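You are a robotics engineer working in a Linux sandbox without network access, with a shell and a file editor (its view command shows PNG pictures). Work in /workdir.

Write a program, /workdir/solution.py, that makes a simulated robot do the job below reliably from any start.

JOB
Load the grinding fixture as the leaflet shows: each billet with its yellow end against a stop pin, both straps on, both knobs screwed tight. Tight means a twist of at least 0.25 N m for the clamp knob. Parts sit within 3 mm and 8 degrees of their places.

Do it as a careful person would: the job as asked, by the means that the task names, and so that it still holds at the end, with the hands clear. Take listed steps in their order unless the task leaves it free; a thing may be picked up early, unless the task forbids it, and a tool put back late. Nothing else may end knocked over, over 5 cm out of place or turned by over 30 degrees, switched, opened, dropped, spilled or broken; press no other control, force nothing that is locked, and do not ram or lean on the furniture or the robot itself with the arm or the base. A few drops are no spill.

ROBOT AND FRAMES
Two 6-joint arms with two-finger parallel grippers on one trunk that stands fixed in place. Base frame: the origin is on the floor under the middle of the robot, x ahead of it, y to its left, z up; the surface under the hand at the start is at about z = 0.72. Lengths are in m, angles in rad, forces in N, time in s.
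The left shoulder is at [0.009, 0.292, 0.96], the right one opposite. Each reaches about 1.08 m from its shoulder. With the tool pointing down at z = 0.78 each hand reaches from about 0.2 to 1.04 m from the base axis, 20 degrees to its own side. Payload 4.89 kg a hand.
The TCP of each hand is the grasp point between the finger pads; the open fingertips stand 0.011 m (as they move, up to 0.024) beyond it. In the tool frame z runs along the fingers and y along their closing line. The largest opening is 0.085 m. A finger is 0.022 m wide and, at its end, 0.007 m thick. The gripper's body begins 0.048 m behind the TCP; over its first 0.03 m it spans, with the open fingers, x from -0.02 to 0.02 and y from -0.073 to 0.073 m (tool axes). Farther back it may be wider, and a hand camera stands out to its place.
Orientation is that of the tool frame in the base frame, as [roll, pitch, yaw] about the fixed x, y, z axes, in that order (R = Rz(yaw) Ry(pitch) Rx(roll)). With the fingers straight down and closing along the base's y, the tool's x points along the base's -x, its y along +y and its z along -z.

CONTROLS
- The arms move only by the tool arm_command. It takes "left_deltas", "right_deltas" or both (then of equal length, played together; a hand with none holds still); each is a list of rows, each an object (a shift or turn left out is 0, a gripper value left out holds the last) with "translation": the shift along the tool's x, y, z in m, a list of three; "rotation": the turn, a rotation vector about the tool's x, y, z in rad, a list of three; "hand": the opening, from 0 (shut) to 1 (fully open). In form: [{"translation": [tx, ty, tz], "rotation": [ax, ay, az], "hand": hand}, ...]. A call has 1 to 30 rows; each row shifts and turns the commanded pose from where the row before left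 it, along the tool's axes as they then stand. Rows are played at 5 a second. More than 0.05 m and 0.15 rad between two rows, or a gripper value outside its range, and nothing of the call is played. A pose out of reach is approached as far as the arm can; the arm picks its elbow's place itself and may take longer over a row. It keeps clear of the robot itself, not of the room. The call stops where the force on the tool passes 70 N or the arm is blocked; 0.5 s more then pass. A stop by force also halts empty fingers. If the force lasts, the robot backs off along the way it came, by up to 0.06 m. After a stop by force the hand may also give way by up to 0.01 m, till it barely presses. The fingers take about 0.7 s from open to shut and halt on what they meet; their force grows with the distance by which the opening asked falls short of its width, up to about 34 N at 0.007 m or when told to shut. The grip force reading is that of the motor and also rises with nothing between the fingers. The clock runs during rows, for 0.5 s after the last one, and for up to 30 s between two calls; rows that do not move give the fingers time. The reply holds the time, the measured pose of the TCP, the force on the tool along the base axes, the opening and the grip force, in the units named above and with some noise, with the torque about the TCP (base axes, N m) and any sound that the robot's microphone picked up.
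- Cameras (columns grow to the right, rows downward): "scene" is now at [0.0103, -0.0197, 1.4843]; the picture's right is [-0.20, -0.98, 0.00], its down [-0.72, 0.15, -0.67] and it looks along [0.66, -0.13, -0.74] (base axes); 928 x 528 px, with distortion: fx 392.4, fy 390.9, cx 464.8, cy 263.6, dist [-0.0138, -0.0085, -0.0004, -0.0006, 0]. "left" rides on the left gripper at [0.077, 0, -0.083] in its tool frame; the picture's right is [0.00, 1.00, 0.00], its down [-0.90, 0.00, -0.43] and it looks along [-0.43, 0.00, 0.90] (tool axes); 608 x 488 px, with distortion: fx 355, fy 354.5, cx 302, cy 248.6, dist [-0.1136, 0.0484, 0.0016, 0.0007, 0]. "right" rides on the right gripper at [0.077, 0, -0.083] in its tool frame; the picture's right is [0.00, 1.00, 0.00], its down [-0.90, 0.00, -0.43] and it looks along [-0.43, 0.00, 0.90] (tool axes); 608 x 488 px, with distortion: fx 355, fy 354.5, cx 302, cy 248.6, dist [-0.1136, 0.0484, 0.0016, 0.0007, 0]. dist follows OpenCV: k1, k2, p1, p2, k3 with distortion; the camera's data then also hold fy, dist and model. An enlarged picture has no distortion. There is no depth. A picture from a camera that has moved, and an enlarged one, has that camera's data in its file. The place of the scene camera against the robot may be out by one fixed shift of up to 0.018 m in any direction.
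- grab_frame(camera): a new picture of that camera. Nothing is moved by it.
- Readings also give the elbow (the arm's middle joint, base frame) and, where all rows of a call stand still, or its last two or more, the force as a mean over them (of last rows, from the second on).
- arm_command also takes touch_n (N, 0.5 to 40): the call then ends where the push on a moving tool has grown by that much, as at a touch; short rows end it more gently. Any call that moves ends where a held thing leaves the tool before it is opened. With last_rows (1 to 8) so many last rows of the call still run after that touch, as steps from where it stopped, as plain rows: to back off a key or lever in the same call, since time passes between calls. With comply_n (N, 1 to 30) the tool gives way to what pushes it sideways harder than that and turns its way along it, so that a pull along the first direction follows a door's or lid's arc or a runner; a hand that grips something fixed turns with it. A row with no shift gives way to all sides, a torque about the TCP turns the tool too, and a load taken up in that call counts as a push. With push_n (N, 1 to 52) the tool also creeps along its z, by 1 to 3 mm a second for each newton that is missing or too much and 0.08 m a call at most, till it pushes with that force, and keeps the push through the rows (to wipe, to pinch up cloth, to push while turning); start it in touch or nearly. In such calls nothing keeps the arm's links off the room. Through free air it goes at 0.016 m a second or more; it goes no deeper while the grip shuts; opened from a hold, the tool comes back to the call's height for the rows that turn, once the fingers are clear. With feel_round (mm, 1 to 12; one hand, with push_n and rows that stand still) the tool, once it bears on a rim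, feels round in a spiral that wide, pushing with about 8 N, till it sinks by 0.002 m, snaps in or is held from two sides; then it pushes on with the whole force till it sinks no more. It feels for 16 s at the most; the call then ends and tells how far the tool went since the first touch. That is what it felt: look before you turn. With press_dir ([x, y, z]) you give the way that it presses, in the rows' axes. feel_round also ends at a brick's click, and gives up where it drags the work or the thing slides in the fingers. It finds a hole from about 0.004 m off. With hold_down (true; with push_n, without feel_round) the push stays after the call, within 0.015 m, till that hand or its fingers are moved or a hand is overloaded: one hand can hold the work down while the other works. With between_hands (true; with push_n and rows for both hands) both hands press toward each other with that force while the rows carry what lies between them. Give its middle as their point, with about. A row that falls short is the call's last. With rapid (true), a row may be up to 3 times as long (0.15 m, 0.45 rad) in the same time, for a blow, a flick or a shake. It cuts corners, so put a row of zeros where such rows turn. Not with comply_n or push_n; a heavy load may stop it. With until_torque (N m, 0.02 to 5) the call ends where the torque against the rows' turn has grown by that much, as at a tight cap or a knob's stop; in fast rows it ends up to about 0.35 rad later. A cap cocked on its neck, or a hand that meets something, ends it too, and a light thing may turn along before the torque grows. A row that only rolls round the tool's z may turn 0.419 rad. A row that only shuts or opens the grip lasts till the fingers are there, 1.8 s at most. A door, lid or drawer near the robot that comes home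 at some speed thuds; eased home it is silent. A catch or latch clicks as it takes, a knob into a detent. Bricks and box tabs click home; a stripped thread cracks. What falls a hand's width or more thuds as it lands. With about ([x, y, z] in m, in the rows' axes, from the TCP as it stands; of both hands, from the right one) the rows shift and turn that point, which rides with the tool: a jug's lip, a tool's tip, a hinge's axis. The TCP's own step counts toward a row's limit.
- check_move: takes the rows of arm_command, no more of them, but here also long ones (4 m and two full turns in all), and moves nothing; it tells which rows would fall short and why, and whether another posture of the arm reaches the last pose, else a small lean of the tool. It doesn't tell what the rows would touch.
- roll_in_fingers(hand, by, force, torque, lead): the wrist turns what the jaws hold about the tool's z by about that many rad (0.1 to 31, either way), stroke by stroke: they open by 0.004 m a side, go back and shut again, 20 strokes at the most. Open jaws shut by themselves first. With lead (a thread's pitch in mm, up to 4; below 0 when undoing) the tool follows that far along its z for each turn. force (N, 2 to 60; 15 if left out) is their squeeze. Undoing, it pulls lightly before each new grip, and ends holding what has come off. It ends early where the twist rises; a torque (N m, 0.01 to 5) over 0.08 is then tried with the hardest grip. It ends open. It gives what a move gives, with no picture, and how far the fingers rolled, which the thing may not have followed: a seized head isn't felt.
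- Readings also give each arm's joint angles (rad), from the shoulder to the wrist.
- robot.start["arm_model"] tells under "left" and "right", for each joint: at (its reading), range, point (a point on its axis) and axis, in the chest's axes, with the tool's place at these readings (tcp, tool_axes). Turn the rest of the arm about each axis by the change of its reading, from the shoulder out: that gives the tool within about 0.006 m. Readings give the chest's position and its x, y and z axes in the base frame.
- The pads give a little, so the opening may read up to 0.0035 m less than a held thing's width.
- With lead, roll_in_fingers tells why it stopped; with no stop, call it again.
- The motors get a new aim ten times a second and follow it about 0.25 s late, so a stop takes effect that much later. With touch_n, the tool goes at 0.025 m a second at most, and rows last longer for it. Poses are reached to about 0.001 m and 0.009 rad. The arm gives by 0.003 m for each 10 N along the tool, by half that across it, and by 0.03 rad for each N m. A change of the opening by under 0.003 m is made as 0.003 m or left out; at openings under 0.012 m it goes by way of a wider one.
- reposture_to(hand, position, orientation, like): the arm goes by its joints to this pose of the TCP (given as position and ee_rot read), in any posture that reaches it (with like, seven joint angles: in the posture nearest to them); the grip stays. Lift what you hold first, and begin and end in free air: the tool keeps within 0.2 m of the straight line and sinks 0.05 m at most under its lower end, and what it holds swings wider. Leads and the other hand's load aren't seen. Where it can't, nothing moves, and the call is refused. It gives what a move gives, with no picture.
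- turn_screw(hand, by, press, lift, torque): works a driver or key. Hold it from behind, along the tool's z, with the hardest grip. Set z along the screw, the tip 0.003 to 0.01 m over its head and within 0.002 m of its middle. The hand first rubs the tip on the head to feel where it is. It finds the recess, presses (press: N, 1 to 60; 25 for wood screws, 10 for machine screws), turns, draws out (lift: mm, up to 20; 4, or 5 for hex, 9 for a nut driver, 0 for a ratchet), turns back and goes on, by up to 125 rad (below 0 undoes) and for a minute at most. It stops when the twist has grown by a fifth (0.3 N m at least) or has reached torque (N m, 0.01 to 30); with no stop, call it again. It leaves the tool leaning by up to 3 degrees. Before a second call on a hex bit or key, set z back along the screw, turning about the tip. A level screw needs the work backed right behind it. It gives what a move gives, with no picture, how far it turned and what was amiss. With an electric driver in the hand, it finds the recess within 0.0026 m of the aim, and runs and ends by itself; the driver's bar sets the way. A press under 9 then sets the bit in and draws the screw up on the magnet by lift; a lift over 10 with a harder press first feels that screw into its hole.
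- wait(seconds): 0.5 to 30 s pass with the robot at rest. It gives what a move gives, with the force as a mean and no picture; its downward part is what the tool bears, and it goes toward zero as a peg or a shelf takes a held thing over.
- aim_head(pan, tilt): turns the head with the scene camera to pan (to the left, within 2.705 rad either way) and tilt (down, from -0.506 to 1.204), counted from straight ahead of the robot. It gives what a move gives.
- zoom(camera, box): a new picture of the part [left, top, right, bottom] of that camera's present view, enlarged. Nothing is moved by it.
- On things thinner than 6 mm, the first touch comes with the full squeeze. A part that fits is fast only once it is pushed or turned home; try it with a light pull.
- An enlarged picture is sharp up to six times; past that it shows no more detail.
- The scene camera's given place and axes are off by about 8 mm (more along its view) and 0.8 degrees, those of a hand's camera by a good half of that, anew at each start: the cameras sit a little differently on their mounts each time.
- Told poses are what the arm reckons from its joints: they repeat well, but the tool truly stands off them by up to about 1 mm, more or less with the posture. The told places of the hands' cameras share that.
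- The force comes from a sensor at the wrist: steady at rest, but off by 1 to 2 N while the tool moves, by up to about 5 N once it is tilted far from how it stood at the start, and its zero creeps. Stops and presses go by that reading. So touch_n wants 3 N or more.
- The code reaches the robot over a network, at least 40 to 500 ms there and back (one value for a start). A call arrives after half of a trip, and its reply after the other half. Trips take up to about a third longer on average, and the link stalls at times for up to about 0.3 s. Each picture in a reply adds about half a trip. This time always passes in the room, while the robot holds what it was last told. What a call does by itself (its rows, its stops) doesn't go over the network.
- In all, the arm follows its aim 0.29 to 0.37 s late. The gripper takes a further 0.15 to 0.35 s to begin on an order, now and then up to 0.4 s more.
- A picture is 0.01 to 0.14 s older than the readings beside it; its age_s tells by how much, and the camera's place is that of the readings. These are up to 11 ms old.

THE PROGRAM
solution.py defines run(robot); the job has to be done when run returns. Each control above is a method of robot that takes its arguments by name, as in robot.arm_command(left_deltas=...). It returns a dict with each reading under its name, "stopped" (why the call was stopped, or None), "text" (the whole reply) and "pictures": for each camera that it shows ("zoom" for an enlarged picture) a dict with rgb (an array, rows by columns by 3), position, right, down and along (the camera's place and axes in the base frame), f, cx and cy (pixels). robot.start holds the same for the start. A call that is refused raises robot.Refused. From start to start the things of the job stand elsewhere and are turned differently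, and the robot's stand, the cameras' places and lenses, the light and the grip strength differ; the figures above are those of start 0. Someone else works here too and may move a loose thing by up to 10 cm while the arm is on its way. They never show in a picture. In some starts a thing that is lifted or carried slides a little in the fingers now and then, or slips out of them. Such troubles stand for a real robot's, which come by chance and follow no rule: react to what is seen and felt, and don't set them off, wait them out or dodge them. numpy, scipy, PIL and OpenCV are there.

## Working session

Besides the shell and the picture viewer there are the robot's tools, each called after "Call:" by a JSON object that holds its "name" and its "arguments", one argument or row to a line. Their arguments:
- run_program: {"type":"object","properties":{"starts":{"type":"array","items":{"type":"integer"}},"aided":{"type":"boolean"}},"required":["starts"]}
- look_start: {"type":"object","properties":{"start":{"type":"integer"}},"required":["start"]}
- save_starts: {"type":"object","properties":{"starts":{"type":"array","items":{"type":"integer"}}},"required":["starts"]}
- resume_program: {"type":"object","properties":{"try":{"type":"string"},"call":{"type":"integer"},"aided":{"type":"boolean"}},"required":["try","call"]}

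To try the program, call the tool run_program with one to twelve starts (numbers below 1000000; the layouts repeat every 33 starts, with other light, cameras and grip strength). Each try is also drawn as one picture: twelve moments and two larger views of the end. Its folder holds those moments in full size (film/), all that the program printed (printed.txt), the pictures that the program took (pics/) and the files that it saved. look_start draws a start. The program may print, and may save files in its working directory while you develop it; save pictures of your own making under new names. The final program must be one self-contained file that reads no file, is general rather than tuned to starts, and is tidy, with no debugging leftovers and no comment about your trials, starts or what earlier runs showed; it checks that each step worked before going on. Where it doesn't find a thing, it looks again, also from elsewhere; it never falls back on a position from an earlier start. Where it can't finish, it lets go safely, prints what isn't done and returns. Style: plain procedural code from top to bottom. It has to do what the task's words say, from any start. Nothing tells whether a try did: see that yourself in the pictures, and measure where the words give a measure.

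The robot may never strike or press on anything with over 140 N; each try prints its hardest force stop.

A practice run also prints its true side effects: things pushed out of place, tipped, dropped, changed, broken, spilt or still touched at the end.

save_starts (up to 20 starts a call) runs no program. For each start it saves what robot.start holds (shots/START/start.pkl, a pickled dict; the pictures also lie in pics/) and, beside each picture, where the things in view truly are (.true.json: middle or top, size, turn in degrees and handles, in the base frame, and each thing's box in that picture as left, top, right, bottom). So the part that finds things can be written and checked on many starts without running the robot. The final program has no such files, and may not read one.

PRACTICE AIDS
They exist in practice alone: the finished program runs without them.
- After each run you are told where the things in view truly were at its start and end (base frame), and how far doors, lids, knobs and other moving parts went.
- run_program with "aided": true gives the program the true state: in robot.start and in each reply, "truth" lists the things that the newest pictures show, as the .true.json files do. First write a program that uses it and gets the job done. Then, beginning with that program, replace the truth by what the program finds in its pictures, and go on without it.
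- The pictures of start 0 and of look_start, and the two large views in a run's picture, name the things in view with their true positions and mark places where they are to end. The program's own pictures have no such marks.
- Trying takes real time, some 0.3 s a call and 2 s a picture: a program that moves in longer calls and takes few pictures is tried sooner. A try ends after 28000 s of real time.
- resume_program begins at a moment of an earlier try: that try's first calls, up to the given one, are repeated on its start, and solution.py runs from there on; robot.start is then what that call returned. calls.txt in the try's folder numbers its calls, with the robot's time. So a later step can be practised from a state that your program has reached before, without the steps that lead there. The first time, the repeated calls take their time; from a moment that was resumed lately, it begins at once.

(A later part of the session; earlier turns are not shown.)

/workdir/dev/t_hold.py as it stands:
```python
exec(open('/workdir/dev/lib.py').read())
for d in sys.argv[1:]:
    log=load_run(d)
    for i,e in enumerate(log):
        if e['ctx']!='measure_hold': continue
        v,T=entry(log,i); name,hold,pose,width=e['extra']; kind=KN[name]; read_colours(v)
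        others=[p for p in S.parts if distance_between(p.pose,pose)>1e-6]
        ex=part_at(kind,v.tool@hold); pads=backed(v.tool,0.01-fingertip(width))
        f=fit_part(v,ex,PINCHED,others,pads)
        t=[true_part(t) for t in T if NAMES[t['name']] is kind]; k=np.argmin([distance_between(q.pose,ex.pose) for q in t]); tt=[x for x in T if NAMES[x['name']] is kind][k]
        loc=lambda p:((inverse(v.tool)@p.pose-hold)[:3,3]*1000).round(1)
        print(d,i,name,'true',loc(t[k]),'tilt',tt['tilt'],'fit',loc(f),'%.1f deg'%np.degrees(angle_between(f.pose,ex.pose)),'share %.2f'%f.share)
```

```bash
cd /workdir/dev; python t_hold.py 013_start19 013_start12 013_start9 013_start4 | cut -c5-; grep -h "lower" ../runs/013_start{19,12,9,4}/trace.txt | awk '{print $3,$5,$7,$8}' | tr '\n' ';'
```

```text
start19 18 stop pin true [-0.1  0.2  0.5] tilt 1 fit [-0.8 -0.  -0. ] 0.4 deg share 1.00
start19 22 stop pin true [ 0.7  0.2 -0.6] tilt 0 fit [-0.  -0.1  0.4] 0.5 deg share 0.73
start19 26 stop pin true [ 0.7  0.2 -0.1] tilt 1 fit [ 0.5 -0.2  0.9] 1.0 deg share 1.00
start19 30 stop pin true [ 1.9  0.4 -0.2] tilt 0 fit [-0.7 -0.5  0.9] 0.2 deg share 0.97
start19 36 billet true [1.6 0.1 0.5] tilt 0 fit [ 0.5 -0.1  0.3] 1.1 deg share 0.97
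start19 43 billet true [2.2 0.6 0.2] tilt 0 fit [0.4 0.1 0.2] 1.3 deg share 0.96
start19 47 billet true [ 2.5  0.1 -2.4] tilt 0 fit [ 0.7 -0.2 -0.7] 1.2 deg share 1.00
start19 51 billet true [2.5 0.2 0.2] tilt 0 fit [0.3 0.1 0.2] 1.9 deg share 0.96
start19 55 billet true [-3.   0.2  3.3] tilt 0 fit [-2.1  0.1 -0.8] 0.9 deg share 0.78
start19 59 billet true [-0.5 -0.  -1. ] tilt 0 fit [ 0.4  0.6 -1.5] 0.4 deg share 0.99
start19 65 strap true [1.1 0.1 0.2] tilt 0 fit [ 0.9  0.1 -2. ] 0.2 deg share 0.99
start19 69 strap true [-0.8  0.8 -0.1] tilt 0 fit [ 0.6 -0.1 -2.3] 1.3 deg share 1.00
start19 75 knob true [ 1.3  0.4 -0.3] tilt 0 fit [ 1.3 -0.3 -0.4] 1.5 deg share 1.00
start19 79 knob true [ 1.3  1.2 -0.8] tilt 0 fit [ 1.2 -0.1 -1.3] 1.7 deg share 1.00
start12 18 stop pin true [-0.3  0.3 -0.8] tilt 0 fit [ 0.5 -0.   0.8] 0.5 deg share 1.00
start12 22 stop pin true [-0.   0.  -0.1] tilt 0 fit [0.6 0.  0.5] 0.8 deg share 1.00
start12 26 stop pin true [ 0.1 -0.4  0.3] tilt 0 fit [ 0.1 -0.6  1.5] 0.4 deg share 1.00
start12 30 stop pin true [-0.7 -0.3  0.5] tilt 0 fit [-0.6 -0.9  1. ] 0.8 deg share 1.00
start12 36 billet true [-0.8  0.1 -0.6] tilt 0 fit [-0.9  0.5 -1.1] 2.7 deg share 0.96
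start12 40 billet true [-0.   0.3 -0.1] tilt 0 fit [-0.2  0.5 -0.3] 2.0 deg share 0.94
start12 47 billet true [-0.4 -0.4 -0. ] tilt 0 fit [-0.4  0.6  0. ] 2.0 deg share 0.96
start12 51 billet true [ 1.2 -0.3  0.3] tilt 0 fit [ 0.4  0.3 -0.1] 0.7 deg share 0.90
start12 55 billet true [ 1.5 -1.  -0.7] tilt 0 fit [ 0.5  0.3 -0.4] 0.8 deg share 0.94
start12 61 strap true [-1.6  0.5 -0.6] tilt 0 fit [-0.  -0.1 -2.3] 0.5 deg share 1.00
start12 65 strap true [ 0.1  0.1 -0.6] tilt 0 fit [ 1.3 -0.5 -2.2] 0.4 deg share 0.87
start12 71 knob true [-0.7  0.5  0.8] tilt 0 fit [ 0.2 -0.8  1.2] 1.8 deg share 0.97
start12 75 knob true [-0.6  0.1 -0. ] tilt 1 fit [-0.6 -0.9  0.9] 1.3 deg share 0.94
start12 79 knob true [-1.2 -0.5  4.3] tilt 0 fit [1.6 0.5 2.5] 0.6 deg share 0.97
start9 18 stop pin true [0.9 0.2 0.9] tilt 1 fit [ 1.3 -0.3  1.8] 0.6 deg share 1.00
start9 22 stop pin true [1.1 0.2 0.6] tilt 0 fit [ 1.2 -0.3  1.7] 0.9 deg share 1.00
start9 26 stop pin true [ 1.7 -0.4 -0. ] tilt 0 fit [ 0.  -0.5  1.5] 0.6 deg share 1.00
start9 30 stop pin true [ 1.8 -0.4 -1.8] tilt 0 fit [-0.1 -0.5  1.2] 0.4 deg share 1.00
start9 36 billet true [ 0.  -0.3 -0.9] tilt 0 fit [-0.4 -0.2 -0.8] 2.1 deg share 0.99
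start9 40 billet true [-0.6 -0.2 -0.1] tilt 0 fit [-0.9  0.  -0.6] 1.8 deg share 0.96
start9 44 billet true [ 0.2 -0.1 -0.8] tilt 0 fit [ 0.3 -0.1 -0.6] 2.0 deg share 0.97
start9 48 billet true [ 0.3 -0.  -0.1] tilt 0 fit [-0.9  0.1 -0.7] 0.5 deg share 0.99
start9 54 strap true [-0.9  0.3 -0.4] tilt 0 fit [ 0.6 -0.4 -2. ] 0.2 deg share 0.96
start9 58 strap true [ 0.4 -0.4  0.9] tilt 0 fit [ 0.8 -0.2 -1.4] 1.2 deg share 1.00
start9 64 knob true [ 0.4  0.1 -0. ] tilt 0 fit [ 1.2  0.1 -0.8] 1.2 deg share 1.00
start9 68 knob true [-0.5  0.4 -1. ] tilt 0 fit [ 0.4  0.2 -1.6] 0.8 deg share 1.00
start4 18 stop pin true [ 1.   0.3 -0.6] tilt 0 fit [ 0.3 -0.3  0.7] 0.7 deg share 1.00
start4 22 stop pin true [ 0.  -0.3  0.8] tilt 0 fit [-0.5 -0.  -0.4] 0.6 deg share 0.92
start4 26 stop pin true [ 0.   0.5 -1.3] tilt 0 fit [-0.1 -0.3  0.3] 0.4 deg share 1.00
start4 30 stop pin true [-0.1 -1.  -0.8] tilt 0 fit [ 0.2 -0.4  0.1] 1.5 deg share 0.78
start4 36 billet true [1.5 0.2 1. ] tilt 0 fit [ 0.7 -0.3  0.5] 0.5 deg share 0.96
start4 40 billet true [ 0.4 -0.5  0.8] tilt 0 fit [0.9 0.5 0.7] 1.0 deg share 1.00
start4 44 billet true [ 1.2  0.6 -1.3] tilt 0 fit [-0.1 -0.4 -0.7] 0.7 deg share 0.92
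start4 48 billet true [-0.3  0.6  0. ] tilt 0 fit [-0.7 -0.4  0.3] 1.2 deg share 0.97
start4 52 billet true [-0.6  0.4  0.2] tilt 0 fit [-1.4 -0.6  0.2] 1.2 deg share 0.92
start4 56 billet true [ 0.4 -0.2 -0.2] tilt 0 fit [ 0.2 -0.5  1.4] 0.0 deg share 0.89
start4 60 billet true [ 0.1 -0.2  0.8] tilt 1 fit [0.4 0.5 0.4] 1.0 deg share 0.96
start4 64 billet true [-0.6 -0.1  0.2] tilt 0 fit [0.  0.4 0. ] 0.6 deg share 0.99
start4 70 strap true [ 1.5 -0.1 -0.4] tilt 0 fit [ 0.7  0.2 -1.8] 0.2 deg share 1.00
start4 74 strap true [ 0.6 -0.1  0.9] tilt 1 fit [ 2.4 -0.7 -0. ] 1.2 deg share 1.00
start4 80 knob true [-0.8  0.1  0.1] tilt 0 fit [ 0.4 -0.3 -0.4] 1.6 deg share 1.00
start4 84 knob true [ 0.2  0.2 -0.2] tilt 0 fit [ 1.1 -0.6  0.1] 2.6 deg share 1.00
True 0.0003 [-0.0005, -0.0004,;True -0.0008 [-0.0006, -0.0002,;True -0.0005 [-0.0009, 0.0001,;True -0.0007 [-0.0004, 0.0017,;True 0.0002 [-0.0007, -0.0033,;True -0.0006 [-0.001, -0.0037,;True -0.0005 [-0.0006, -0.0037,;True -0.0001 [-0.0002, -0.0034,;True 0.0015 [0.0005, 0.0002,;True 0.0017 [-0.0001, -0.0007,;True -0.0005 [0.0001, -0.0003,;True 0.0003 [0.0001, -0.0003,;True 0.0001 [-0.0003, -0.0001,;True 0.0003 [-0.0006, -0.0003,;True -0.0015 [0.0004, -0.0009,;True -0.0001 [-0.0018, 0.0009,;True -0.0001 [-0.0004, -0.0036,;True 0.0005 [0.0005, -0.0045,;True -0.0005 [0.0, -0.0041,;True -0.0014 [-0.0001, -0.008,;True -0.0004 [0.0005, -0.0036,;True 0.0021 [-0.0001, -0.0002,;True 0.0014 [0.0001, 0.0,;True -0.0004 [-0.0003, -0.0006,;True 0.0003 [-0.0002, -0.0013,;True -0.0007 [-0.0004, 0.0001,;True -0.0013 [-0.0003, 0.0,;True -0.0018 [-0.0031, -0.0002,;True -0.0019 [-0.0026, 0.0006,;True 0.0006 [0.0006, -0.0041,;True -0.0007 [0.0005, -0.0041,;True -0.0001 [0.0002, -0.0043,;True -0.0001 [0.0002, -0.0039,;True 0.0015 [0.0001, 0.0004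,;True 0.0017 [-0.0003, -0.0003,;True 0.0006 [-0.0001, -0.0005,;True 0.0005 [-0.0006, -0.0006,;True -0.0012 [-0.0005, -0.0004,;True 0.0003 [0.0002, -0.0001,;True -0.0004 [0.0, -0.0022,;True -0.0000 [0.0004, -0.0019,;True 0.0008 [-0.001, -0.0041,;True 0.0001 [-0.0001, -0.0037,;True 0.0005 [-0.0, -0.0034,;True 0.0006 [-0.0005, -0.0037,;True 0.0017 [-0.0004, 0.0008,;True 0.0012 [-0.0, -0.0003,;True 0.0001 [-0.0006, -0.0008,;True 0.0004 [0.0003, -0.0008,;
```

```bash
cd /workdir/dev && ls && cat p1_base.py p2a_solids.py p2b_parts.py
```

```text
build.sh
ex1.py
ex2.py
ex3.py
ex4.py
ex5.py
ex6.py
ex7.py
ex_lib.py
fix.pkl
geo.py
lib.py
p1_base.py
p2a_solids.py
p2b_parts.py
p3_arms.py
p4_plan.py
p5_job.py
t_fix.py
t_hand.py
t_hold.py
t_knob.py
t_parts.py
t_plan.py
util.py
x_collect.py
x_debug.py
"""Load the grinding fixture in the leaflet's order: stop pins, billets, straps, knobs.

The head camera finds the fixture and the loose parts. Both hand cameras are calibrated on the
fixture; they measure each part before it is gripped, in the fingers, and in its place. A part
that no hand can take straight to its place is first set down, upright, in front of the fixture.
Poses are 4 x 4 matrices in the base frame; lengths are in m, angles in rad.
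"""
from types import SimpleNamespace

import cv2
import numpy as np
from scipy.ndimage import map_coordinates
from scipy.optimize import least_squares
from scipy.signal import fftconvolve
from scipy.spatial.transform import Rotation

ARMS = ("right", "left")
UP = np.array([0.0, 0.0, 1.0])
BENCH_Z = 0.72
FULL_OPENING, RELEASE = 0.085, 0.012
SHOULDERS = {"right": np.array([0.06, -0.42, 0.96]), "left": np.array([0.06, 0.42, 0.96])}
PARKING = {"right": (0.35, -0.45, 1.05), "left": (0.40, 0.50, 1.05)}
CAMERA_AT, CAMERA_ALONG = np.array([0.077, 0, -0.083]), np.array([-0.43, 0, 0.90])

# The fixture's frame: on the bench between the studs, x along the plate, y toward the stop pins.
PLATE_TOP, RIB_TOP, STUD_TOP = 0.020, 0.028, 0.0817
PLATE_HALF, PLATE_FRONT, PLATE_BACK = 0.135, -0.0288, 0.0662
LANES = (-0.098, -0.034, 0.034, 0.098)
STUDS = (-0.066, 0.066)
PITCH, TIGHT = 1.5, 0.45
HOLE_Y = 0.0356
WORK_AREA = ((-0.48, 0.46), (-0.245, 0.36))
FIXTURE_BOUNDS = np.array([(x, y, z) for x in (-0.16, 0.16) for y in (-0.05, 0.07) for z in (0, 0.1)])
LEAFLET_FACE = np.array([(-0.21, 0, 0), (0.21, 0, 0), (0.21, 0.138, 0.265), (-0.21, 0.138, 0.265)])
RACK_TOP = 0.016
RACK_FACE = np.array([(-0.088, -0.016, RACK_TOP), (0.088, -0.016, RACK_TOP),
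                      (0.088, 0.016, RACK_TOP), (-0.088, 0.016, RACK_TOP)])

# How far a part may shift and turn in a fit: on the level, leaning on something, in the fingers.
RESTING = np.array([0.01, 0.01, 0, 0, 0, 0.3])
ON_AXIS = np.array([0.0005, 0.0005, 0.01, 0, 0, 0.3])
LEANING = np.array([0.01, 0.01, 0.005, 0.2, 0.2, 0.3])
PINCHED = np.array([0.003, 0.0005, 0.003, 0.005, 0.08, 0.01])

# What is known while the program runs.
S = SimpleNamespace()


class Trouble(Exception):
    """A step didn't work; the text says which."""


# ---------------------------------------------------------------- geometry

def frame(position=(0, 0, 0), yaw=0.0, pitch=0.0, roll=0.0):
    pose = np.eye(4)
    pose[:3, :3] = Rotation.from_euler("xyz", [roll, pitch, yaw]).as_matrix()
    pose[:3, 3] = position
    return pose


def nudge(shift_and_turn):
    pose = np.eye(4)
    pose[:3, :3] = Rotation.from_rotvec(shift_and_turn[3:]).as_matrix()
    pose[:3, 3] = shift_and_turn[:3]
    return pose


def tool_frame(position, yaw, tilt=0.0):
    """Fingers down, the camera's side toward yaw; a tilt points the fingers toward that side."""
    return frame(position, yaw, -tilt, np.pi)


def shifted(pose, shift):
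    pose = pose.copy()
    pose[..., :3, 3] += shift
    return pose


def backed(pose, distance):
    return shifted(pose, -distance * pose[..., :3, 2])


def apply(pose, points):
    return np.asarray(points) @ pose[:3, :3].T + pose[:3, 3]


def inverse(pose):
    return np.linalg.inv(pose)


def yaw_of(pose):
    return np.arctan2(pose[1, 0], pose[0, 0])


def angle_between(a, b):
    return np.arccos(np.clip((np.trace(a[:3, :3].T @ b[:3, :3]) - 1) / 2, -1, 1))


def distance_between(a, b):
    return np.linalg.norm(a[:3, 3] - b[:3, 3])


def wrapped(angle):
    return (angle + np.pi) % (2 * np.pi) - np.pi


def circle(radius, z=0.0, count=24):
    angles = np.arange(count) * 2 * np.pi / count
    return np.c_[radius * np.cos(angles), radius * np.sin(angles), np.full(count, z)]


def corners(xs, ys, zs):
    return np.array([(x, y, z) for x in xs for y in ys for z in zs], float)


# ---------------------------------------------------------------- pictures

def told_pose(picture):
    pose = np.eye(4)
    pose[:3] = np.array([picture[key] for key in ("right", "down", "along", "position")]).T
    return pose


def view_of(camera, picture):
    return SimpleNamespace(camera=camera, told=told_pose(picture), rgb=np.asarray(picture["rgb"]),
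                           f=picture["f"], centre=np.array([picture["cx"], picture["cy"]]))


def camera_pose(view, mount=None):
    return view.told @ nudge(S.mount[view.camera] if mount is None else mount)


def project(view, points, mount=None):
    seen = apply(inverse(camera_pose(view, mount)), points)
    return view.centre + view.f * seen[..., :2] / np.maximum(seen[..., 2:], 0.01)


def at_height(view, pixel, z):
    pose = camera_pose(view)
    ray = pose[:3, :3] @ np.append((pixel - view.centre) / view.f, 1.0)
    return pose[:3, 3] + ray * (z - pose[2, 3]) / min(ray[2], -0.01)


def pixels_per_metre(view, point):
    return view.f / max(apply(inverse(camera_pose(view)), point)[2], 0.02)


def sample(image, pixels):
    return map_coordinates(image, [pixels[..., 1], pixels[..., 0]], order=1, mode="nearest")


def in_picture(view, pixels, margin=3):
    height, width = view.rgb.shape[:2]
    return ((pixels >= margin) & (pixels < [width - margin, height - margin])).all(axis=-1)


def grey_of(view):
    """The logarithm of the brightness, so that contrasts don't depend on the light."""
    return np.log(cv2.GaussianBlur(view.rgb.astype(np.float32).mean(axis=2), (0, 0), 0.7) + 25)


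def find_edges(image, pixels, normals, signs, reach, least):
    """Along each normal, the best step that rises (sign 1), falls (-1) or does either (0)."""
    offsets = np.arange(-reach, reach + 0.1, 0.2)
    line = pixels[:, None] + offsets[:, None] * normals[:, None]
    step = sample(image, line + normals[:, None]) - sample(image, line - normals[:, None])
    step = np.where(signs[:, None] == 0, np.abs(step), step * signs[:, None])
    best = (step * (1 - 0.3 * (offsets / reach) ** 2)).argmax(axis=1)
    rows = np.arange(len(pixels))
    found = (step[rows, best] > least) & (best > 0) & (best < len(offsets) - 1)
    return found, line[rows, best]


# ---------------------------------------------------------------- the fixture and its neighbours

def fixture_edges(ribs=False):
    """Points on the fixture's edges, their outward normals, and how the brightness changes."""
    ring, along = circle(1.0), np.linspace(-0.95, 0.95, 24)
    middle, half = (PLATE_BACK + PLATE_FRONT) / 2, (PLATE_BACK - PLATE_FRONT) / 2
    edges = [(0.0061 * ring + (x, HOLE_Y, PLATE_TOP), ring, 1) for x in LANES]
    for side in (-1, 1):
        edges.append((corners(along * PLATE_HALF, [middle + side * half], [PLATE_TOP]),
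                      (0, side, 0), min(side, 0)))
        edges.append((corners([side * PLATE_HALF], middle + along * half, [PLATE_TOP]),
                      (side, 0, 0), 0))
        if ribs:
            edges += [(corners([x + side * 0.019], along * 0.025, [PLATE_TOP]), (1, 0, 0), 0)
                      for x in LANES]
    if not ribs:
        edges += [(0.004 * ring + (x, 0, STUD_TOP), ring, -1) for x in STUDS]
    return (np.vstack([points for points, _, _ in edges]),
            np.vstack([np.broadcast_to(normal, (24, 3)) for _, normal, _ in edges]),
            np.repeat([sign for _, _, sign in edges], 24))


def seek_fixture(view, centre, span, yaws):
    """Match the directions of the fixture's edges in a top view; gives the likeliest pose."""
    cell = 0.002
    axis = np.arange(-span, span, cell)
    x, y = np.meshgrid(centre[0] + axis, centre[1] + axis)
    pixels = project(view, np.dstack([x, y, np.full_like(x, BENCH_Z + PLATE_TOP + 0.002)]))
    blur = max(0.4 * cell * pixels_per_metre(view, [*centre[:2], BENCH_Z]), 0.3)
    top = sample(cv2.GaussianBlur(grey_of(view), (0, 0), blur), pixels)
    slope = np.gradient(top, axis=1) + 1j * np.gradient(top, axis=0)
    field = slope ** 2 / (np.abs(slope) ** 2 + 0.03 ** 2) * in_picture(view, pixels)
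    points, normals, _ = fixture_edges(ribs=True)
    best, best_score = None, -np.inf
    for yaw in yaws:
        turn = frame(yaw=yaw)
        cells = np.round(apply(turn, points)[:, :2] / cell).astype(int)
        pattern = np.zeros((161, 161), complex)
        np.add.at(pattern, (80 - cells[:, 1], 80 - cells[:, 0]),
                  (apply(turn, normals) @ [1, -1j, 0]) ** 2)
        score = fftconvolve(field, pattern, "same").real.astype(np.float32) / len(points)
        score = cv2.GaussianBlur(score, (0, 0), 0.7)
        peak = np.unravel_index(score.argmax(), score.shape)
        if score[peak] > best_score:
            best, best_score = frame([x[peak], y[peak], BENCH_Z], yaw), score[peak]
    return best


def fit_fixture(views, guesses, firmness, expected=None):
    """Fit the fixture's pose and the camera's place on its mount to the edges in the views.

    Each view's guess is where the fixture seems to be in it. firmness says, for x, y, z and yaw,
    how far it may be from the expected pose, or else from the first guess. Gives the pose, the
    mount, and the share of the edges that fit.
    """
    points, normals, signs = fixture_edges()
    tangents = np.cross(UP, normals)
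    greys = [grey_of(view) for view in views]
    expected = guesses[0] if expected is None else expected
    start = np.append(expected[:3, 3], yaw_of(expected))
    spread = np.r_[0.008, 0.008, 0.012, 0.012, 0.012, 0.012, firmness]
    values = np.zeros(10)

    def pose_of(v):
        return frame(start[:3] + v[6:9], start[3] + v[9])

    def misses(v):
        placed = apply(pose_of(v), points)
        return np.concatenate([((project(view, placed[found], v[:6]) - marks) * across).sum(axis=1)
                               for view, (found, marks, across) in zip(views, seen)])

    for turn, reach in enumerate((0.004, 0.003, 0.002, 0.0012, 0.0012)):
        seen = []
        for view, grey, guess in zip(views, greys, guesses):
            pose, mount = (guess, None) if turn == 0 else (pose_of(values), values[:6])
            pixels = project(view, apply(pose, points), mount)
            along = project(view, apply(pose, points + 1e-4 * tangents), mount) - pixels
            across = along[:, ::-1] * [-1, 1] / np.linalg.norm(along, axis=1, keepdims=True)
            found, marks = find_edges(grey, pixels, across, signs,
                                      max(2.0, reach * pixels_per_metre(view, pose[:3, 3])), 0.06)
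            found &= in_picture(view, pixels)
            seen.append((found, marks[found], across[found]))
        for scale in (30.0, 3.0, 1.0) if turn == 0 else (0.6,):
            values = spread * least_squares(
                lambda v: np.append(misses(v * spread), 2 * v), values / spread,
                loss="cauchy", f_scale=scale).x
    share = (np.abs(misses(values)) < 1.0).sum() / (len(points) * len(views))
    return pose_of(values), values[:6], share


def seek_bright_face(view, face, usual, spans):
    """Find a white four-cornered face near its usual pose by the contrast along its border."""
    steps = np.linspace(0.05, 0.95, 16)[:, None]
    inner, outer = [], []
    for a, b, c in zip(face, np.roll(face, -1, axis=0), np.roll(face, -2, axis=0)):
        inward = 0.003 * (c - b) / np.linalg.norm(c - b)
        inner.append(a + steps * (b - a) + inward)
        outer.append(a + steps * (b - a) - inward)
    border, grey = np.array([np.vstack(inner), np.vstack(outer)]), grey_of(view)
    best = usual
    for span_x, span_y, span_yaw, cell in (spans + (0.004,), (0.004, 0.004, 0.03, 0.001)):
        shifts = corners(np.arange(-span_x, span_x + 1e-6, cell),
                         np.arange(-span_y, span_y + 1e-6, cell), [0]) @ best[:3, :3].T
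        found = []
        for yaw in np.linspace(-span_yaw, span_yaw, 2 * int(span_yaw / (5 * cell)) + 1):
            pose = best @ frame(yaw=yaw)
            seen = sample(grey, project(view, apply(pose, border) + shifts[:, None, None]))
            score = np.clip(seen[:, 0] - seen[:, 1], -0.25, 0.25).mean(axis=1)
            found.append((score.max(), shifted(pose, shifts[score.argmax()])))
        best = max(found, key=lambda item: item[0])[1]
    return best


# ---------------------------------------------------------------- solid things

def box(pose, xs, ys, zs):
    """A box as the transform into its own frame and its half sizes."""
    limits = np.array([xs, ys, zs], float)
    return inverse(pose @ frame(limits.mean(axis=1))), np.abs(limits[:, 1] - limits[:, 0]) / 2


def distance_to(points, boxes):
    """The distance from each point to the nearest box; negative inside one."""
    into, half = (np.array(column) for column in zip(*boxes))
    x, y, z = (np.abs(points @ into[:, axis, :3].T + into[:, axis, 3]) - half[:, axis]
               for axis in range(3))
    outside = np.sqrt(np.maximum(x, 0) ** 2 + np.maximum(y, 0) ** 2 + np.maximum(z, 0) ** 2)
    return (outside + np.minimum(np.maximum(np.maximum(x, y), z), 0)).min(axis=-1)


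def solids(parts, bench=True, studs=True):
    """Boxes for the bench, the wall, what stands fixed on the bench, and the given parts."""
    slope = np.arctan2(LEAFLET_FACE[2, 2], LEAFLET_FACE[2, 1])
    boxes = [box(S.fixture, (-2, 2), (0.45, 0.6), (0, 2)),
             box(S.fixture, (-PLATE_HALF, PLATE_HALF), (PLATE_FRONT, PLATE_BACK), (0, PLATE_TOP)),
             box(S.fixture, (-0.155, 0.155), (0.004, 0.034), (0, 0.01)),
             box(S.rack, (-0.088, 0.088), (-0.016, 0.016), (0, RACK_TOP)),
             box(S.leaflet @ frame(roll=slope), (-0.21, 0.21), (0, 0.3), (-0.08, 0))]
    boxes += [box(S.fixture, (x + side * 0.0175, x + side * 0.0205), (-0.027, 0.0235), (0, RIB_TOP))
              for x in LANES for side in (-1, 1)]
    if bench:
        boxes.append(box(S.fixture, (-2, 2), (-2, 2), (-0.1, 0)))
    if studs:
        boxes += [box(S.fixture, (x - 0.005, x + 0.005), (-0.005, 0.005), (0, STUD_TOP))
                  for x in STUDS]
    for part in parts:
        boxes += [box(part.pose @ frame(yaw=yaw), *limits) for yaw, *limits in part.kind.boxes]
    return boxes


# ---------------------------------------------------------------- the four kinds of parts

def fingertip(opening):
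    """How far the fingers end beyond the TCP."""
    return np.interp(opening, [0.012, 0.034, 0.051, 0.068, 0.085],
                     [0.0249, 0.0237, 0.0213, 0.0175, 0.0115])


def grips_at(point, depth, width, heading, tilts, cost=0.0, seats=0.35, skew=0.0):
    """Grips, in the part's frame, whose fingers reach the depth beyond the point.

    A skew grip comes in askew and turns the part as it shuts. Grips that are tilted no more than
    seats may put the part in its place; the others only fetch it.
    """
    grips = []
    for tilt in tilts:
        settled = backed(tool_frame(point, heading, tilt), fingertip(width) - depth)
< truncated lines 370-376 >
...w)))
    return grips


def turns_about_z(count):
    return [frame(yaw=2 * np.pi * step / count) for step in range(count)]


def pin_kind():
    body = np.vstack([circle(radius, z) for radius, z in
                      ((0.005, -0.021), (0.006, -0.02), (0.006, 0.02), (0.005, 0.021))])
    return SimpleNamespace(
        name="stop pin", step=0, play=0.003, pieces={"yellow": body},
        boxes=[(0, (-0.006, 0.006), (-0.006, 0.006), (-0.021, 0.021))],
        rests=[(np.eye(4), 0), (frame(pitch=np.pi / 2), np.pi)],
        alike=np.array([flip @ turn for turn in turns_about_z(24)
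                        for flip in (np.eye(4), frame(pitch=np.pi))]),
        grips=grips_at((0, 0, 0.0115), 0.0095, 0.012, 0, (0, -0.33, 0.33, 0.7))
        + grips_at((0, 0, -0.005), -0.0046, 0.012, 0, (-np.pi / 4, np.pi / 4), 2.0)
        + grips_at((0, 0, 0), 0.003, 0.012, 0, [np.pi / 2]),
        places=[frame([x, HOLE_Y, 0.027]) for x in LANES], entry=0.014, seated=0.003,
        floor=PLATE_TOP)


def billet_kind():
    rounding = circle(0.004)[:, [0, 2, 1]]
    body, end = [(corners([-0.0125, 0.0125], ys, [-0.0125, 0.0125])[:, None] + rounding)
                 .reshape(-1, 3) for ys in ((-0.035, 0.021), (0.021, 0.035))]
    tilts, grips = (0, -0.33, 0.33, -0.55, 0.55, -0.78, 0.78, 0.95), []
    for heading in (-np.pi / 2, np.pi / 2):
        for skew in (0, -0.2, 0.2):
            grips += grips_at((0, 0, 0.006), 0.0105, 0.07, heading + np.pi / 2, tilts,
                              1 + 15 * abs(skew), -1, skew)
        grips += grips_at((0, 0, 0.006), 0.0105, 0.033, heading, tilts, 0.0, -1)
        for y in (-0.0165, 0.0165):
            grips += grips_at((0, y, 0.006), 0.0105, 0.033, heading, tilts, 0.25,
                              0.35 if y < 0 else -1)
            for skew in np.outer([0.2, 0.4, 0.6, 0.8], [-1, 1]).ravel():
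                grips += grips_at((0, y, 0.006), 0.0105, 0.033, heading, tilts[3:], 0.25, -1, skew)
    return SimpleNamespace(
        name="billet", step=1, play=0.0028, pieces={"yellow": end, "dark": body},
        boxes=[(0, (-0.0165, 0.0165), (-0.035, 0.035), (-0.0165, 0.0165))],
        rests=[(np.eye(4), 2 * np.pi)],
        alike=np.array([frame(pitch=step * np.pi / 2) for step in range(4)]), grips=grips,
        places=[frame([x, HOLE_Y - 0.041, 0.0365]) for x in LANES], entry=0.008, seated=0.002,
        floor=0.0)


def strap_kind():
    bar = (-0.047, 0.047), (-0.013, 0.013), (-0.004, 0.01)
    lug = (-0.014, 0.014), (-0.013, 0.013), (-0.01, -0.004)
    return SimpleNamespace(
        name="strap", step=2, play=0.0035, pieces={"blue": corners(*bar)}, boxes=[(0, *bar), (0, *lug)],
        rests=[(np.eye(4), np.pi)], alike=np.array(turns_about_z(2)),
        grips=[grip for x in (0, -0.015, 0.015) for grip in
               grips_at((x, 0, 0.0045), 0.0055, 0.026, 0, (0, -0.33, 0.33, 0.6), 50 * abs(x))],
        places=[frame([x, 0, 0.057]) for x in STUDS], entry=0.0347, seated=0.0045, floor=0.0)


def knob_kind():
    lobe = np.vstack([circle(radius, z) for radius, z in
                      ((0.0024, 0.0), (0.0036, 0.003), (0.0036, 0.0102), (0.0022, 0.013))])
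    return SimpleNamespace(
        name="knob", step=3, play=0.004, pieces={"red": (circle(0.017, 0, 6)[:, None] + lobe).reshape(-1, 3)},
        boxes=[(step * np.pi / 3, (-0.02, 0.02), (-0.007, 0.007), (-0.013, 0.013))
               for step in range(3)],
        rests=[(np.eye(4), np.pi / 3)], alike=np.array(turns_about_z(24)),
        grips=grips_at((0, 0, 0.007), 0.006, 0.041, 0, (0, -0.33, 0.33, 0.6), seats=0.0),
        places=[frame([x, 0, 0.089]) for x in STUDS], entry=0.0057, seated=0.002, floor=0.0)


PIN, BILLET, STRAP, KNOB = KINDS = pin_kind(), billet_kind(), strap_kind(), knob_kind()


def part_at(kind, pose, floor=0.0):
    """A part; what it has below the floor, a height over the bench, is hidden in a hole."""
    return SimpleNamespace(kind=kind, pose=pose, floor=floor)


def is_upright(part):
    return part.pose[2, 2] > 0.9


def body_of(kind):
    """Points all over the part's boxes, in its own frame."""
    return np.vstack([apply(frame(yaw=yaw), corners(*[
        np.linspace(low, high, 2 + int((high - low) / 0.013)) for low, high in limits]))
        for yaw, *limits in kind.boxes])


def shown_points(part, points):
    points = apply(part.pose, points)
    return np.c_[points[:, :2], np.maximum(points[:, 2], BENCH_Z + part.floor - 0.001)]


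# ---------------------------------------------------------------- seeing the parts

def hull_of(view, points):
    """Those of the points that make up their outline in the view, in order."""
    pixels = project(view, points).astype(np.float32)
    return points[cv2.convexHull(pixels, returnPoints=False).ravel()]


def paint(image, view, points, value, origin=(0, 0)):
    points = points[apply(inverse(camera_pose(view)), points)[:, 2] > 0.02]
    if len(points):
        pixels = project(view, hull_of(view, points)) - origin
        cv2.fillConvexPoly(image, np.round(16 * pixels).astype(np.int32), value, shift=4)


def filled_in(points):
    """Four corners, given in order, as a grid of points between them."""
    a, b = np.meshgrid(*[np.linspace(0, 1, 30)] * 2)
    return (points[0] + a.reshape(-1, 1) * (points[1] - points[0])
            + b.reshape(-1, 1) * (points[3] - points[0]))


def read_colours(view):
    """Give the view a shade and a mask for each colour, and the region where parts can show."""
    view.usable = np.zeros(view.rgb.shape[:2], np.uint8)
    area = corners(*[np.linspace(*span, 30) for span in WORK_AREA], [0, 0.04])
    paint(view.usable, view, apply(S.fixture, area), 1)
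    bench = view.rgb[view.usable > 0]
    bench = np.median(bench[bench.sum(axis=1) >= np.percentile(bench.sum(axis=1), 35)], axis=0)
    rgb = cv2.GaussianBlur((view.rgb / bench).astype(np.float32), (0, 0), 0.7)
    red, green, blue = rgb.transpose(2, 0, 1)
    wide = np.ones((int(0.07 * view.f / max(camera_pose(view)[2, 3] - BENCH_Z, 0.1)),) * 2)
    bright = np.minimum(rgb.mean(axis=2), 1.0)
    bright /= np.maximum(cv2.morphologyEx(bright, cv2.MORPH_CLOSE, wide), 0.45)
    yellow = cv2.morphologyEx(np.maximum(green - blue, 0) / (red + 0.15), cv2.MORPH_TOPHAT, wide)
    levels = {"yellow": yellow - 0.19, "blue": (blue - red) / (blue + 0.15) - 0.24,
              "red": (red - green - np.abs(green - blue)) / (red + 0.15) - 0.22}
    view.shades = {colour: np.minimum(level, 0.22) for colour, level in levels.items()}
    view.shades["dark"] = -bright
    levels["dark"] = np.minimum(0.56 - bright, -np.max(list(levels.values()), axis=0))
    view.masks = {colour: np.clip(0.5 + level / 0.16, 0, 1) for colour, level in levels.items()}
    paint(view.usable, view, apply(S.leaflet, filled_in(LEAFLET_FACE) + (0, 0.004, 0.008)), 0)
    if view.camera in ARMS:
        for piece in finger_pieces(view.opening):
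            for side in (-1, 1):
                paint(view.usable, view, apply(view.tool, piece * [1, side, 1]), 0)
    return view


def outline(view, part):
    """Points along the part's outline, their outward normals in the picture, and their colours."""
    ring = hull_of(view, shown_points(part, np.vstack(list(part.kind.pieces.values()))))
    ring = np.vstack([ring, ring[:1]])
    along = np.diff(project(view, ring), axis=0)
    run = np.r_[0, np.cumsum(np.linalg.norm(along, axis=1))]
    marks = np.linspace(0, run[-1], 100, endpoint=False)
    points = np.array([np.interp(marks, run, values) for values in ring.T]).T
    along = along[np.searchsorted(run, marks, "right") - 1]
    colours = list(part.kind.pieces)
    return (points, along[:, ::-1] * [1, -1] / np.linalg.norm(along, axis=1, keepdims=True),
            np.where(apply(inverse(part.pose), points)[:, 1] > 0.021, colours[0], colours[-1]))


def fit_part(view, part, spread, others, axes=None, reach=0.004):
    """Fit a part's pose to its outline; the result's share says how much of the outline fits.

    spread says how far it may shift along, and turn about, the axes (else upright ones through
    its middle). The other parts and what stands on the bench may hide some of it.
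    """
    axes = frame(part.pose[:3, 3]) if axes is None else axes
    held, values, hiding = inverse(axes) @ part.pose, np.zeros(7), solids(others)
    scale = pixels_per_metre(view, part.pose[:3, 3])
    if part.kind is PIN and is_upright(part):
        spread = spread * [1, 1, 1, 1, 1, 0]

    def pose_of(v):
        return axes @ nudge(v[:6] * spread) @ held

    def misses(v):
        placed = project(view, apply(pose_of(v) @ inverse(part.pose), points[found]))
        return ((placed - marks[found]) * normals[found]).sum(axis=1) + 0.3 * v[6]

    def costs(v):
        miss, usual = misses(v), max(0.7, width * scale / 4)
        return np.append(0.5 * miss / (1 + (miss / usual) ** 2) ** 0.4, v)

    for width in (reach, reach, reach / 2, 0.001, 0.001):
        part = part_at(part.kind, pose_of(values), part.floor)
        points, normals, colours = outline(view, part)
        pixels = project(view, points)
        sight = camera_pose(view)[:3, 3] - points
        sight /= np.linalg.norm(sight, axis=1, keepdims=True)
        sight = points + np.arange(0.004, 0.09, 0.003)[:, None, None] * sight
        seen = (distance_to(sight, hiding).min(axis=0) > 0) & in_picture(view, pixels)
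        seen &= sample(view.usable, pixels + 2 * normals) > 0
        found, marks = np.zeros(len(points), bool), pixels.copy()
        for colour in part.kind.pieces:
            mine = colours == colour
            found[mine], marks[mine] = find_edges(view.shades[colour], pixels[mine], normals[mine],
                                                  -np.ones(mine.sum()), max(width * scale, 2), 0.04)
        found &= seen
        values = least_squares(costs, values).x
    result = part_at(part.kind, pose_of(values), part.floor)
    result.share = (np.abs(misses(values)) < max(1.2, 0.0007 * scale)).sum() / max(seen.sum(), 35)
    return result


def match(view, masks, part, slack):
    """Slide the part's silhouette over the masks; gives the best score and the part moved there."""
    pieces = {colour: shown_points(part, points) for colour, points in part.kind.pieces.items()}
    pixels = project(view, np.vstack(list(pieces.values())))
    rim = int(0.004 * pixels_per_metre(view, part.pose[:3, 3])) + 3
    origin = np.floor(pixels.min(axis=0)).astype(int) - rim
    size = np.ceil(pixels.max(axis=0)).astype(int) + rim - origin
    labels = np.zeros(size[::-1], np.uint8)
    eye = camera_pose(view)[:3, 3]
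    colours = sorted(pieces, key=lambda colour: -np.linalg.norm(pieces[colour].mean(axis=0) - eye))
    for label, colour in enumerate(colours, 1):
        paint(labels, view, pieces[colour], label, origin)
    outside = cv2.distanceTransform((labels == 0).astype(np.uint8), cv2.DIST_L2, 3)

    def cover(colour, region):
        window = cv2.getRectSubPix(masks[colour], size + 2 * slack, origin + (size - 1) / 2)
        return cv2.matchTemplate(window, np.float32(region / (region.sum() + 1)), cv2.TM_CCORR)

    fills = np.array([cover(colour, labels == label) for label, colour in enumerate(colours, 1)])
    score = (fills.min(axis=0) + fills.mean(axis=0)) / 2
    score -= 0.7 * sum(cover(colour, (outside > 0.4 * rim) & (outside < rim)) for colour in colours)
    row, column = np.unravel_index(score.argmax(), score.shape)
    centre = part.pose[:3, 3]
    moved = at_height(view, project(view, centre) + (column - slack, row - slack), centre[2])
    return score[row, column], part_at(part.kind, shifted(part.pose, moved - centre), part.floor)


def resting_parts(view, kind, pixel, supports):
    """The ways in which a part could rest with its first colour at that pixel."""
    found = []
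    for level in (0.0, PLATE_TOP, RIB_TOP, 0.047, 0.053, 0.067):
        if distance_to(at_height(view, pixel, BENCH_Z + level), supports) > 0.03:
            continue
        for rest, period in kind.rests:
            height = BENCH_Z + level - apply(rest, body_of(kind))[:, 2].min()
            for yaw in np.arange(0, period + 1e-6, np.pi / 18):
                pose = frame((0, 0, height), yaw) @ rest
                middle = apply(pose, next(iter(kind.pieces.values())).mean(axis=0))
                pose = shifted(pose, at_height(view, pixel, middle[2]) - middle)
                if distance_to(apply(pose, body_of(kind)), supports).min() < 0.005:
                    found.append(part_at(kind, pose))
    if kind is PIN:
        pose = frame(at_height(view, pixel, BENCH_Z + 0.031) - 0.006 * UP)
        if (np.abs(apply(inverse(S.rack), pose[:3, 3])[:2]) < (0.085, 0.011)).all():
            found.append(part_at(PIN, pose, RACK_TOP))
    return found


def likelihood(score, part, supports):
    """A match's score, less where the part would hover or cut into things, more where upright."""
    gap = distance_to(shown_points(part, body_of(part.kind)), supports).min()
    return score + 0.12 * is_upright(part) - 0.5 * (part.pose[2, 3] - BENCH_Z) - 40 * abs(gap)


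def find_parts(view, known, kinds=(KNOB, STRAP, BILLET, PIN)):
    """The loose parts that the view shows beside the known ones."""
    unexplained, found = view.usable.copy(), []
    for part in known:
        paint(unexplained, view, shown_points(part, 1.15 * body_of(part.kind)), 0)
    for kind in kinds:
        untried = np.ones_like(unexplained)
        for _ in range(12):
            blobs = (view.masks[next(iter(kind.pieces))] > 0.5) * unexplained * untried
            count, labels, stats, centres = cv2.connectedComponentsWithStats(blobs)
            if count < 2:
                break
            label = 1 + stats[1:, 4].argmax()
            scale = pixels_per_metre(view, at_height(view, centres[label], BENCH_Z))
            if stats[label, 4] < (0.009 * scale) ** 2:
                break
            masks = {colour: np.where(unexplained, view.masks[colour], np.float32(0.3))
                     for colour in kind.pieces}
            supports = solids(known + found, studs=False)
            matches = [match(view, masks, part, int(stats[label, 2:4].max() / 3) + 3)
                       for part in resting_parts(view, kind, centres[label], supports)]
            matches.sort(key=lambda item: -likelihood(*item, supports))
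            fits = [(score, fit_part(view, part, RESTING, known + found))
                    for score, part in matches[:3]]
            score, part = max(fits, key=lambda fit: likelihood(*fit, supports) + 0.5 * fit[1].share)
            if score > 0.45 and part.share < 0.75:
                leaning = fit_part(view, part, LEANING, known + found)
                part = leaning if leaning.share > part.share + 0.15 else part
            part.score = score
            if score > 0.45 and part.share > 0.4:
                found.append(part)
                paint(unexplained, view, shown_points(part, 1.15 * body_of(kind)), 0)
            else:
                untried[labels == label] = 0
    return found
```

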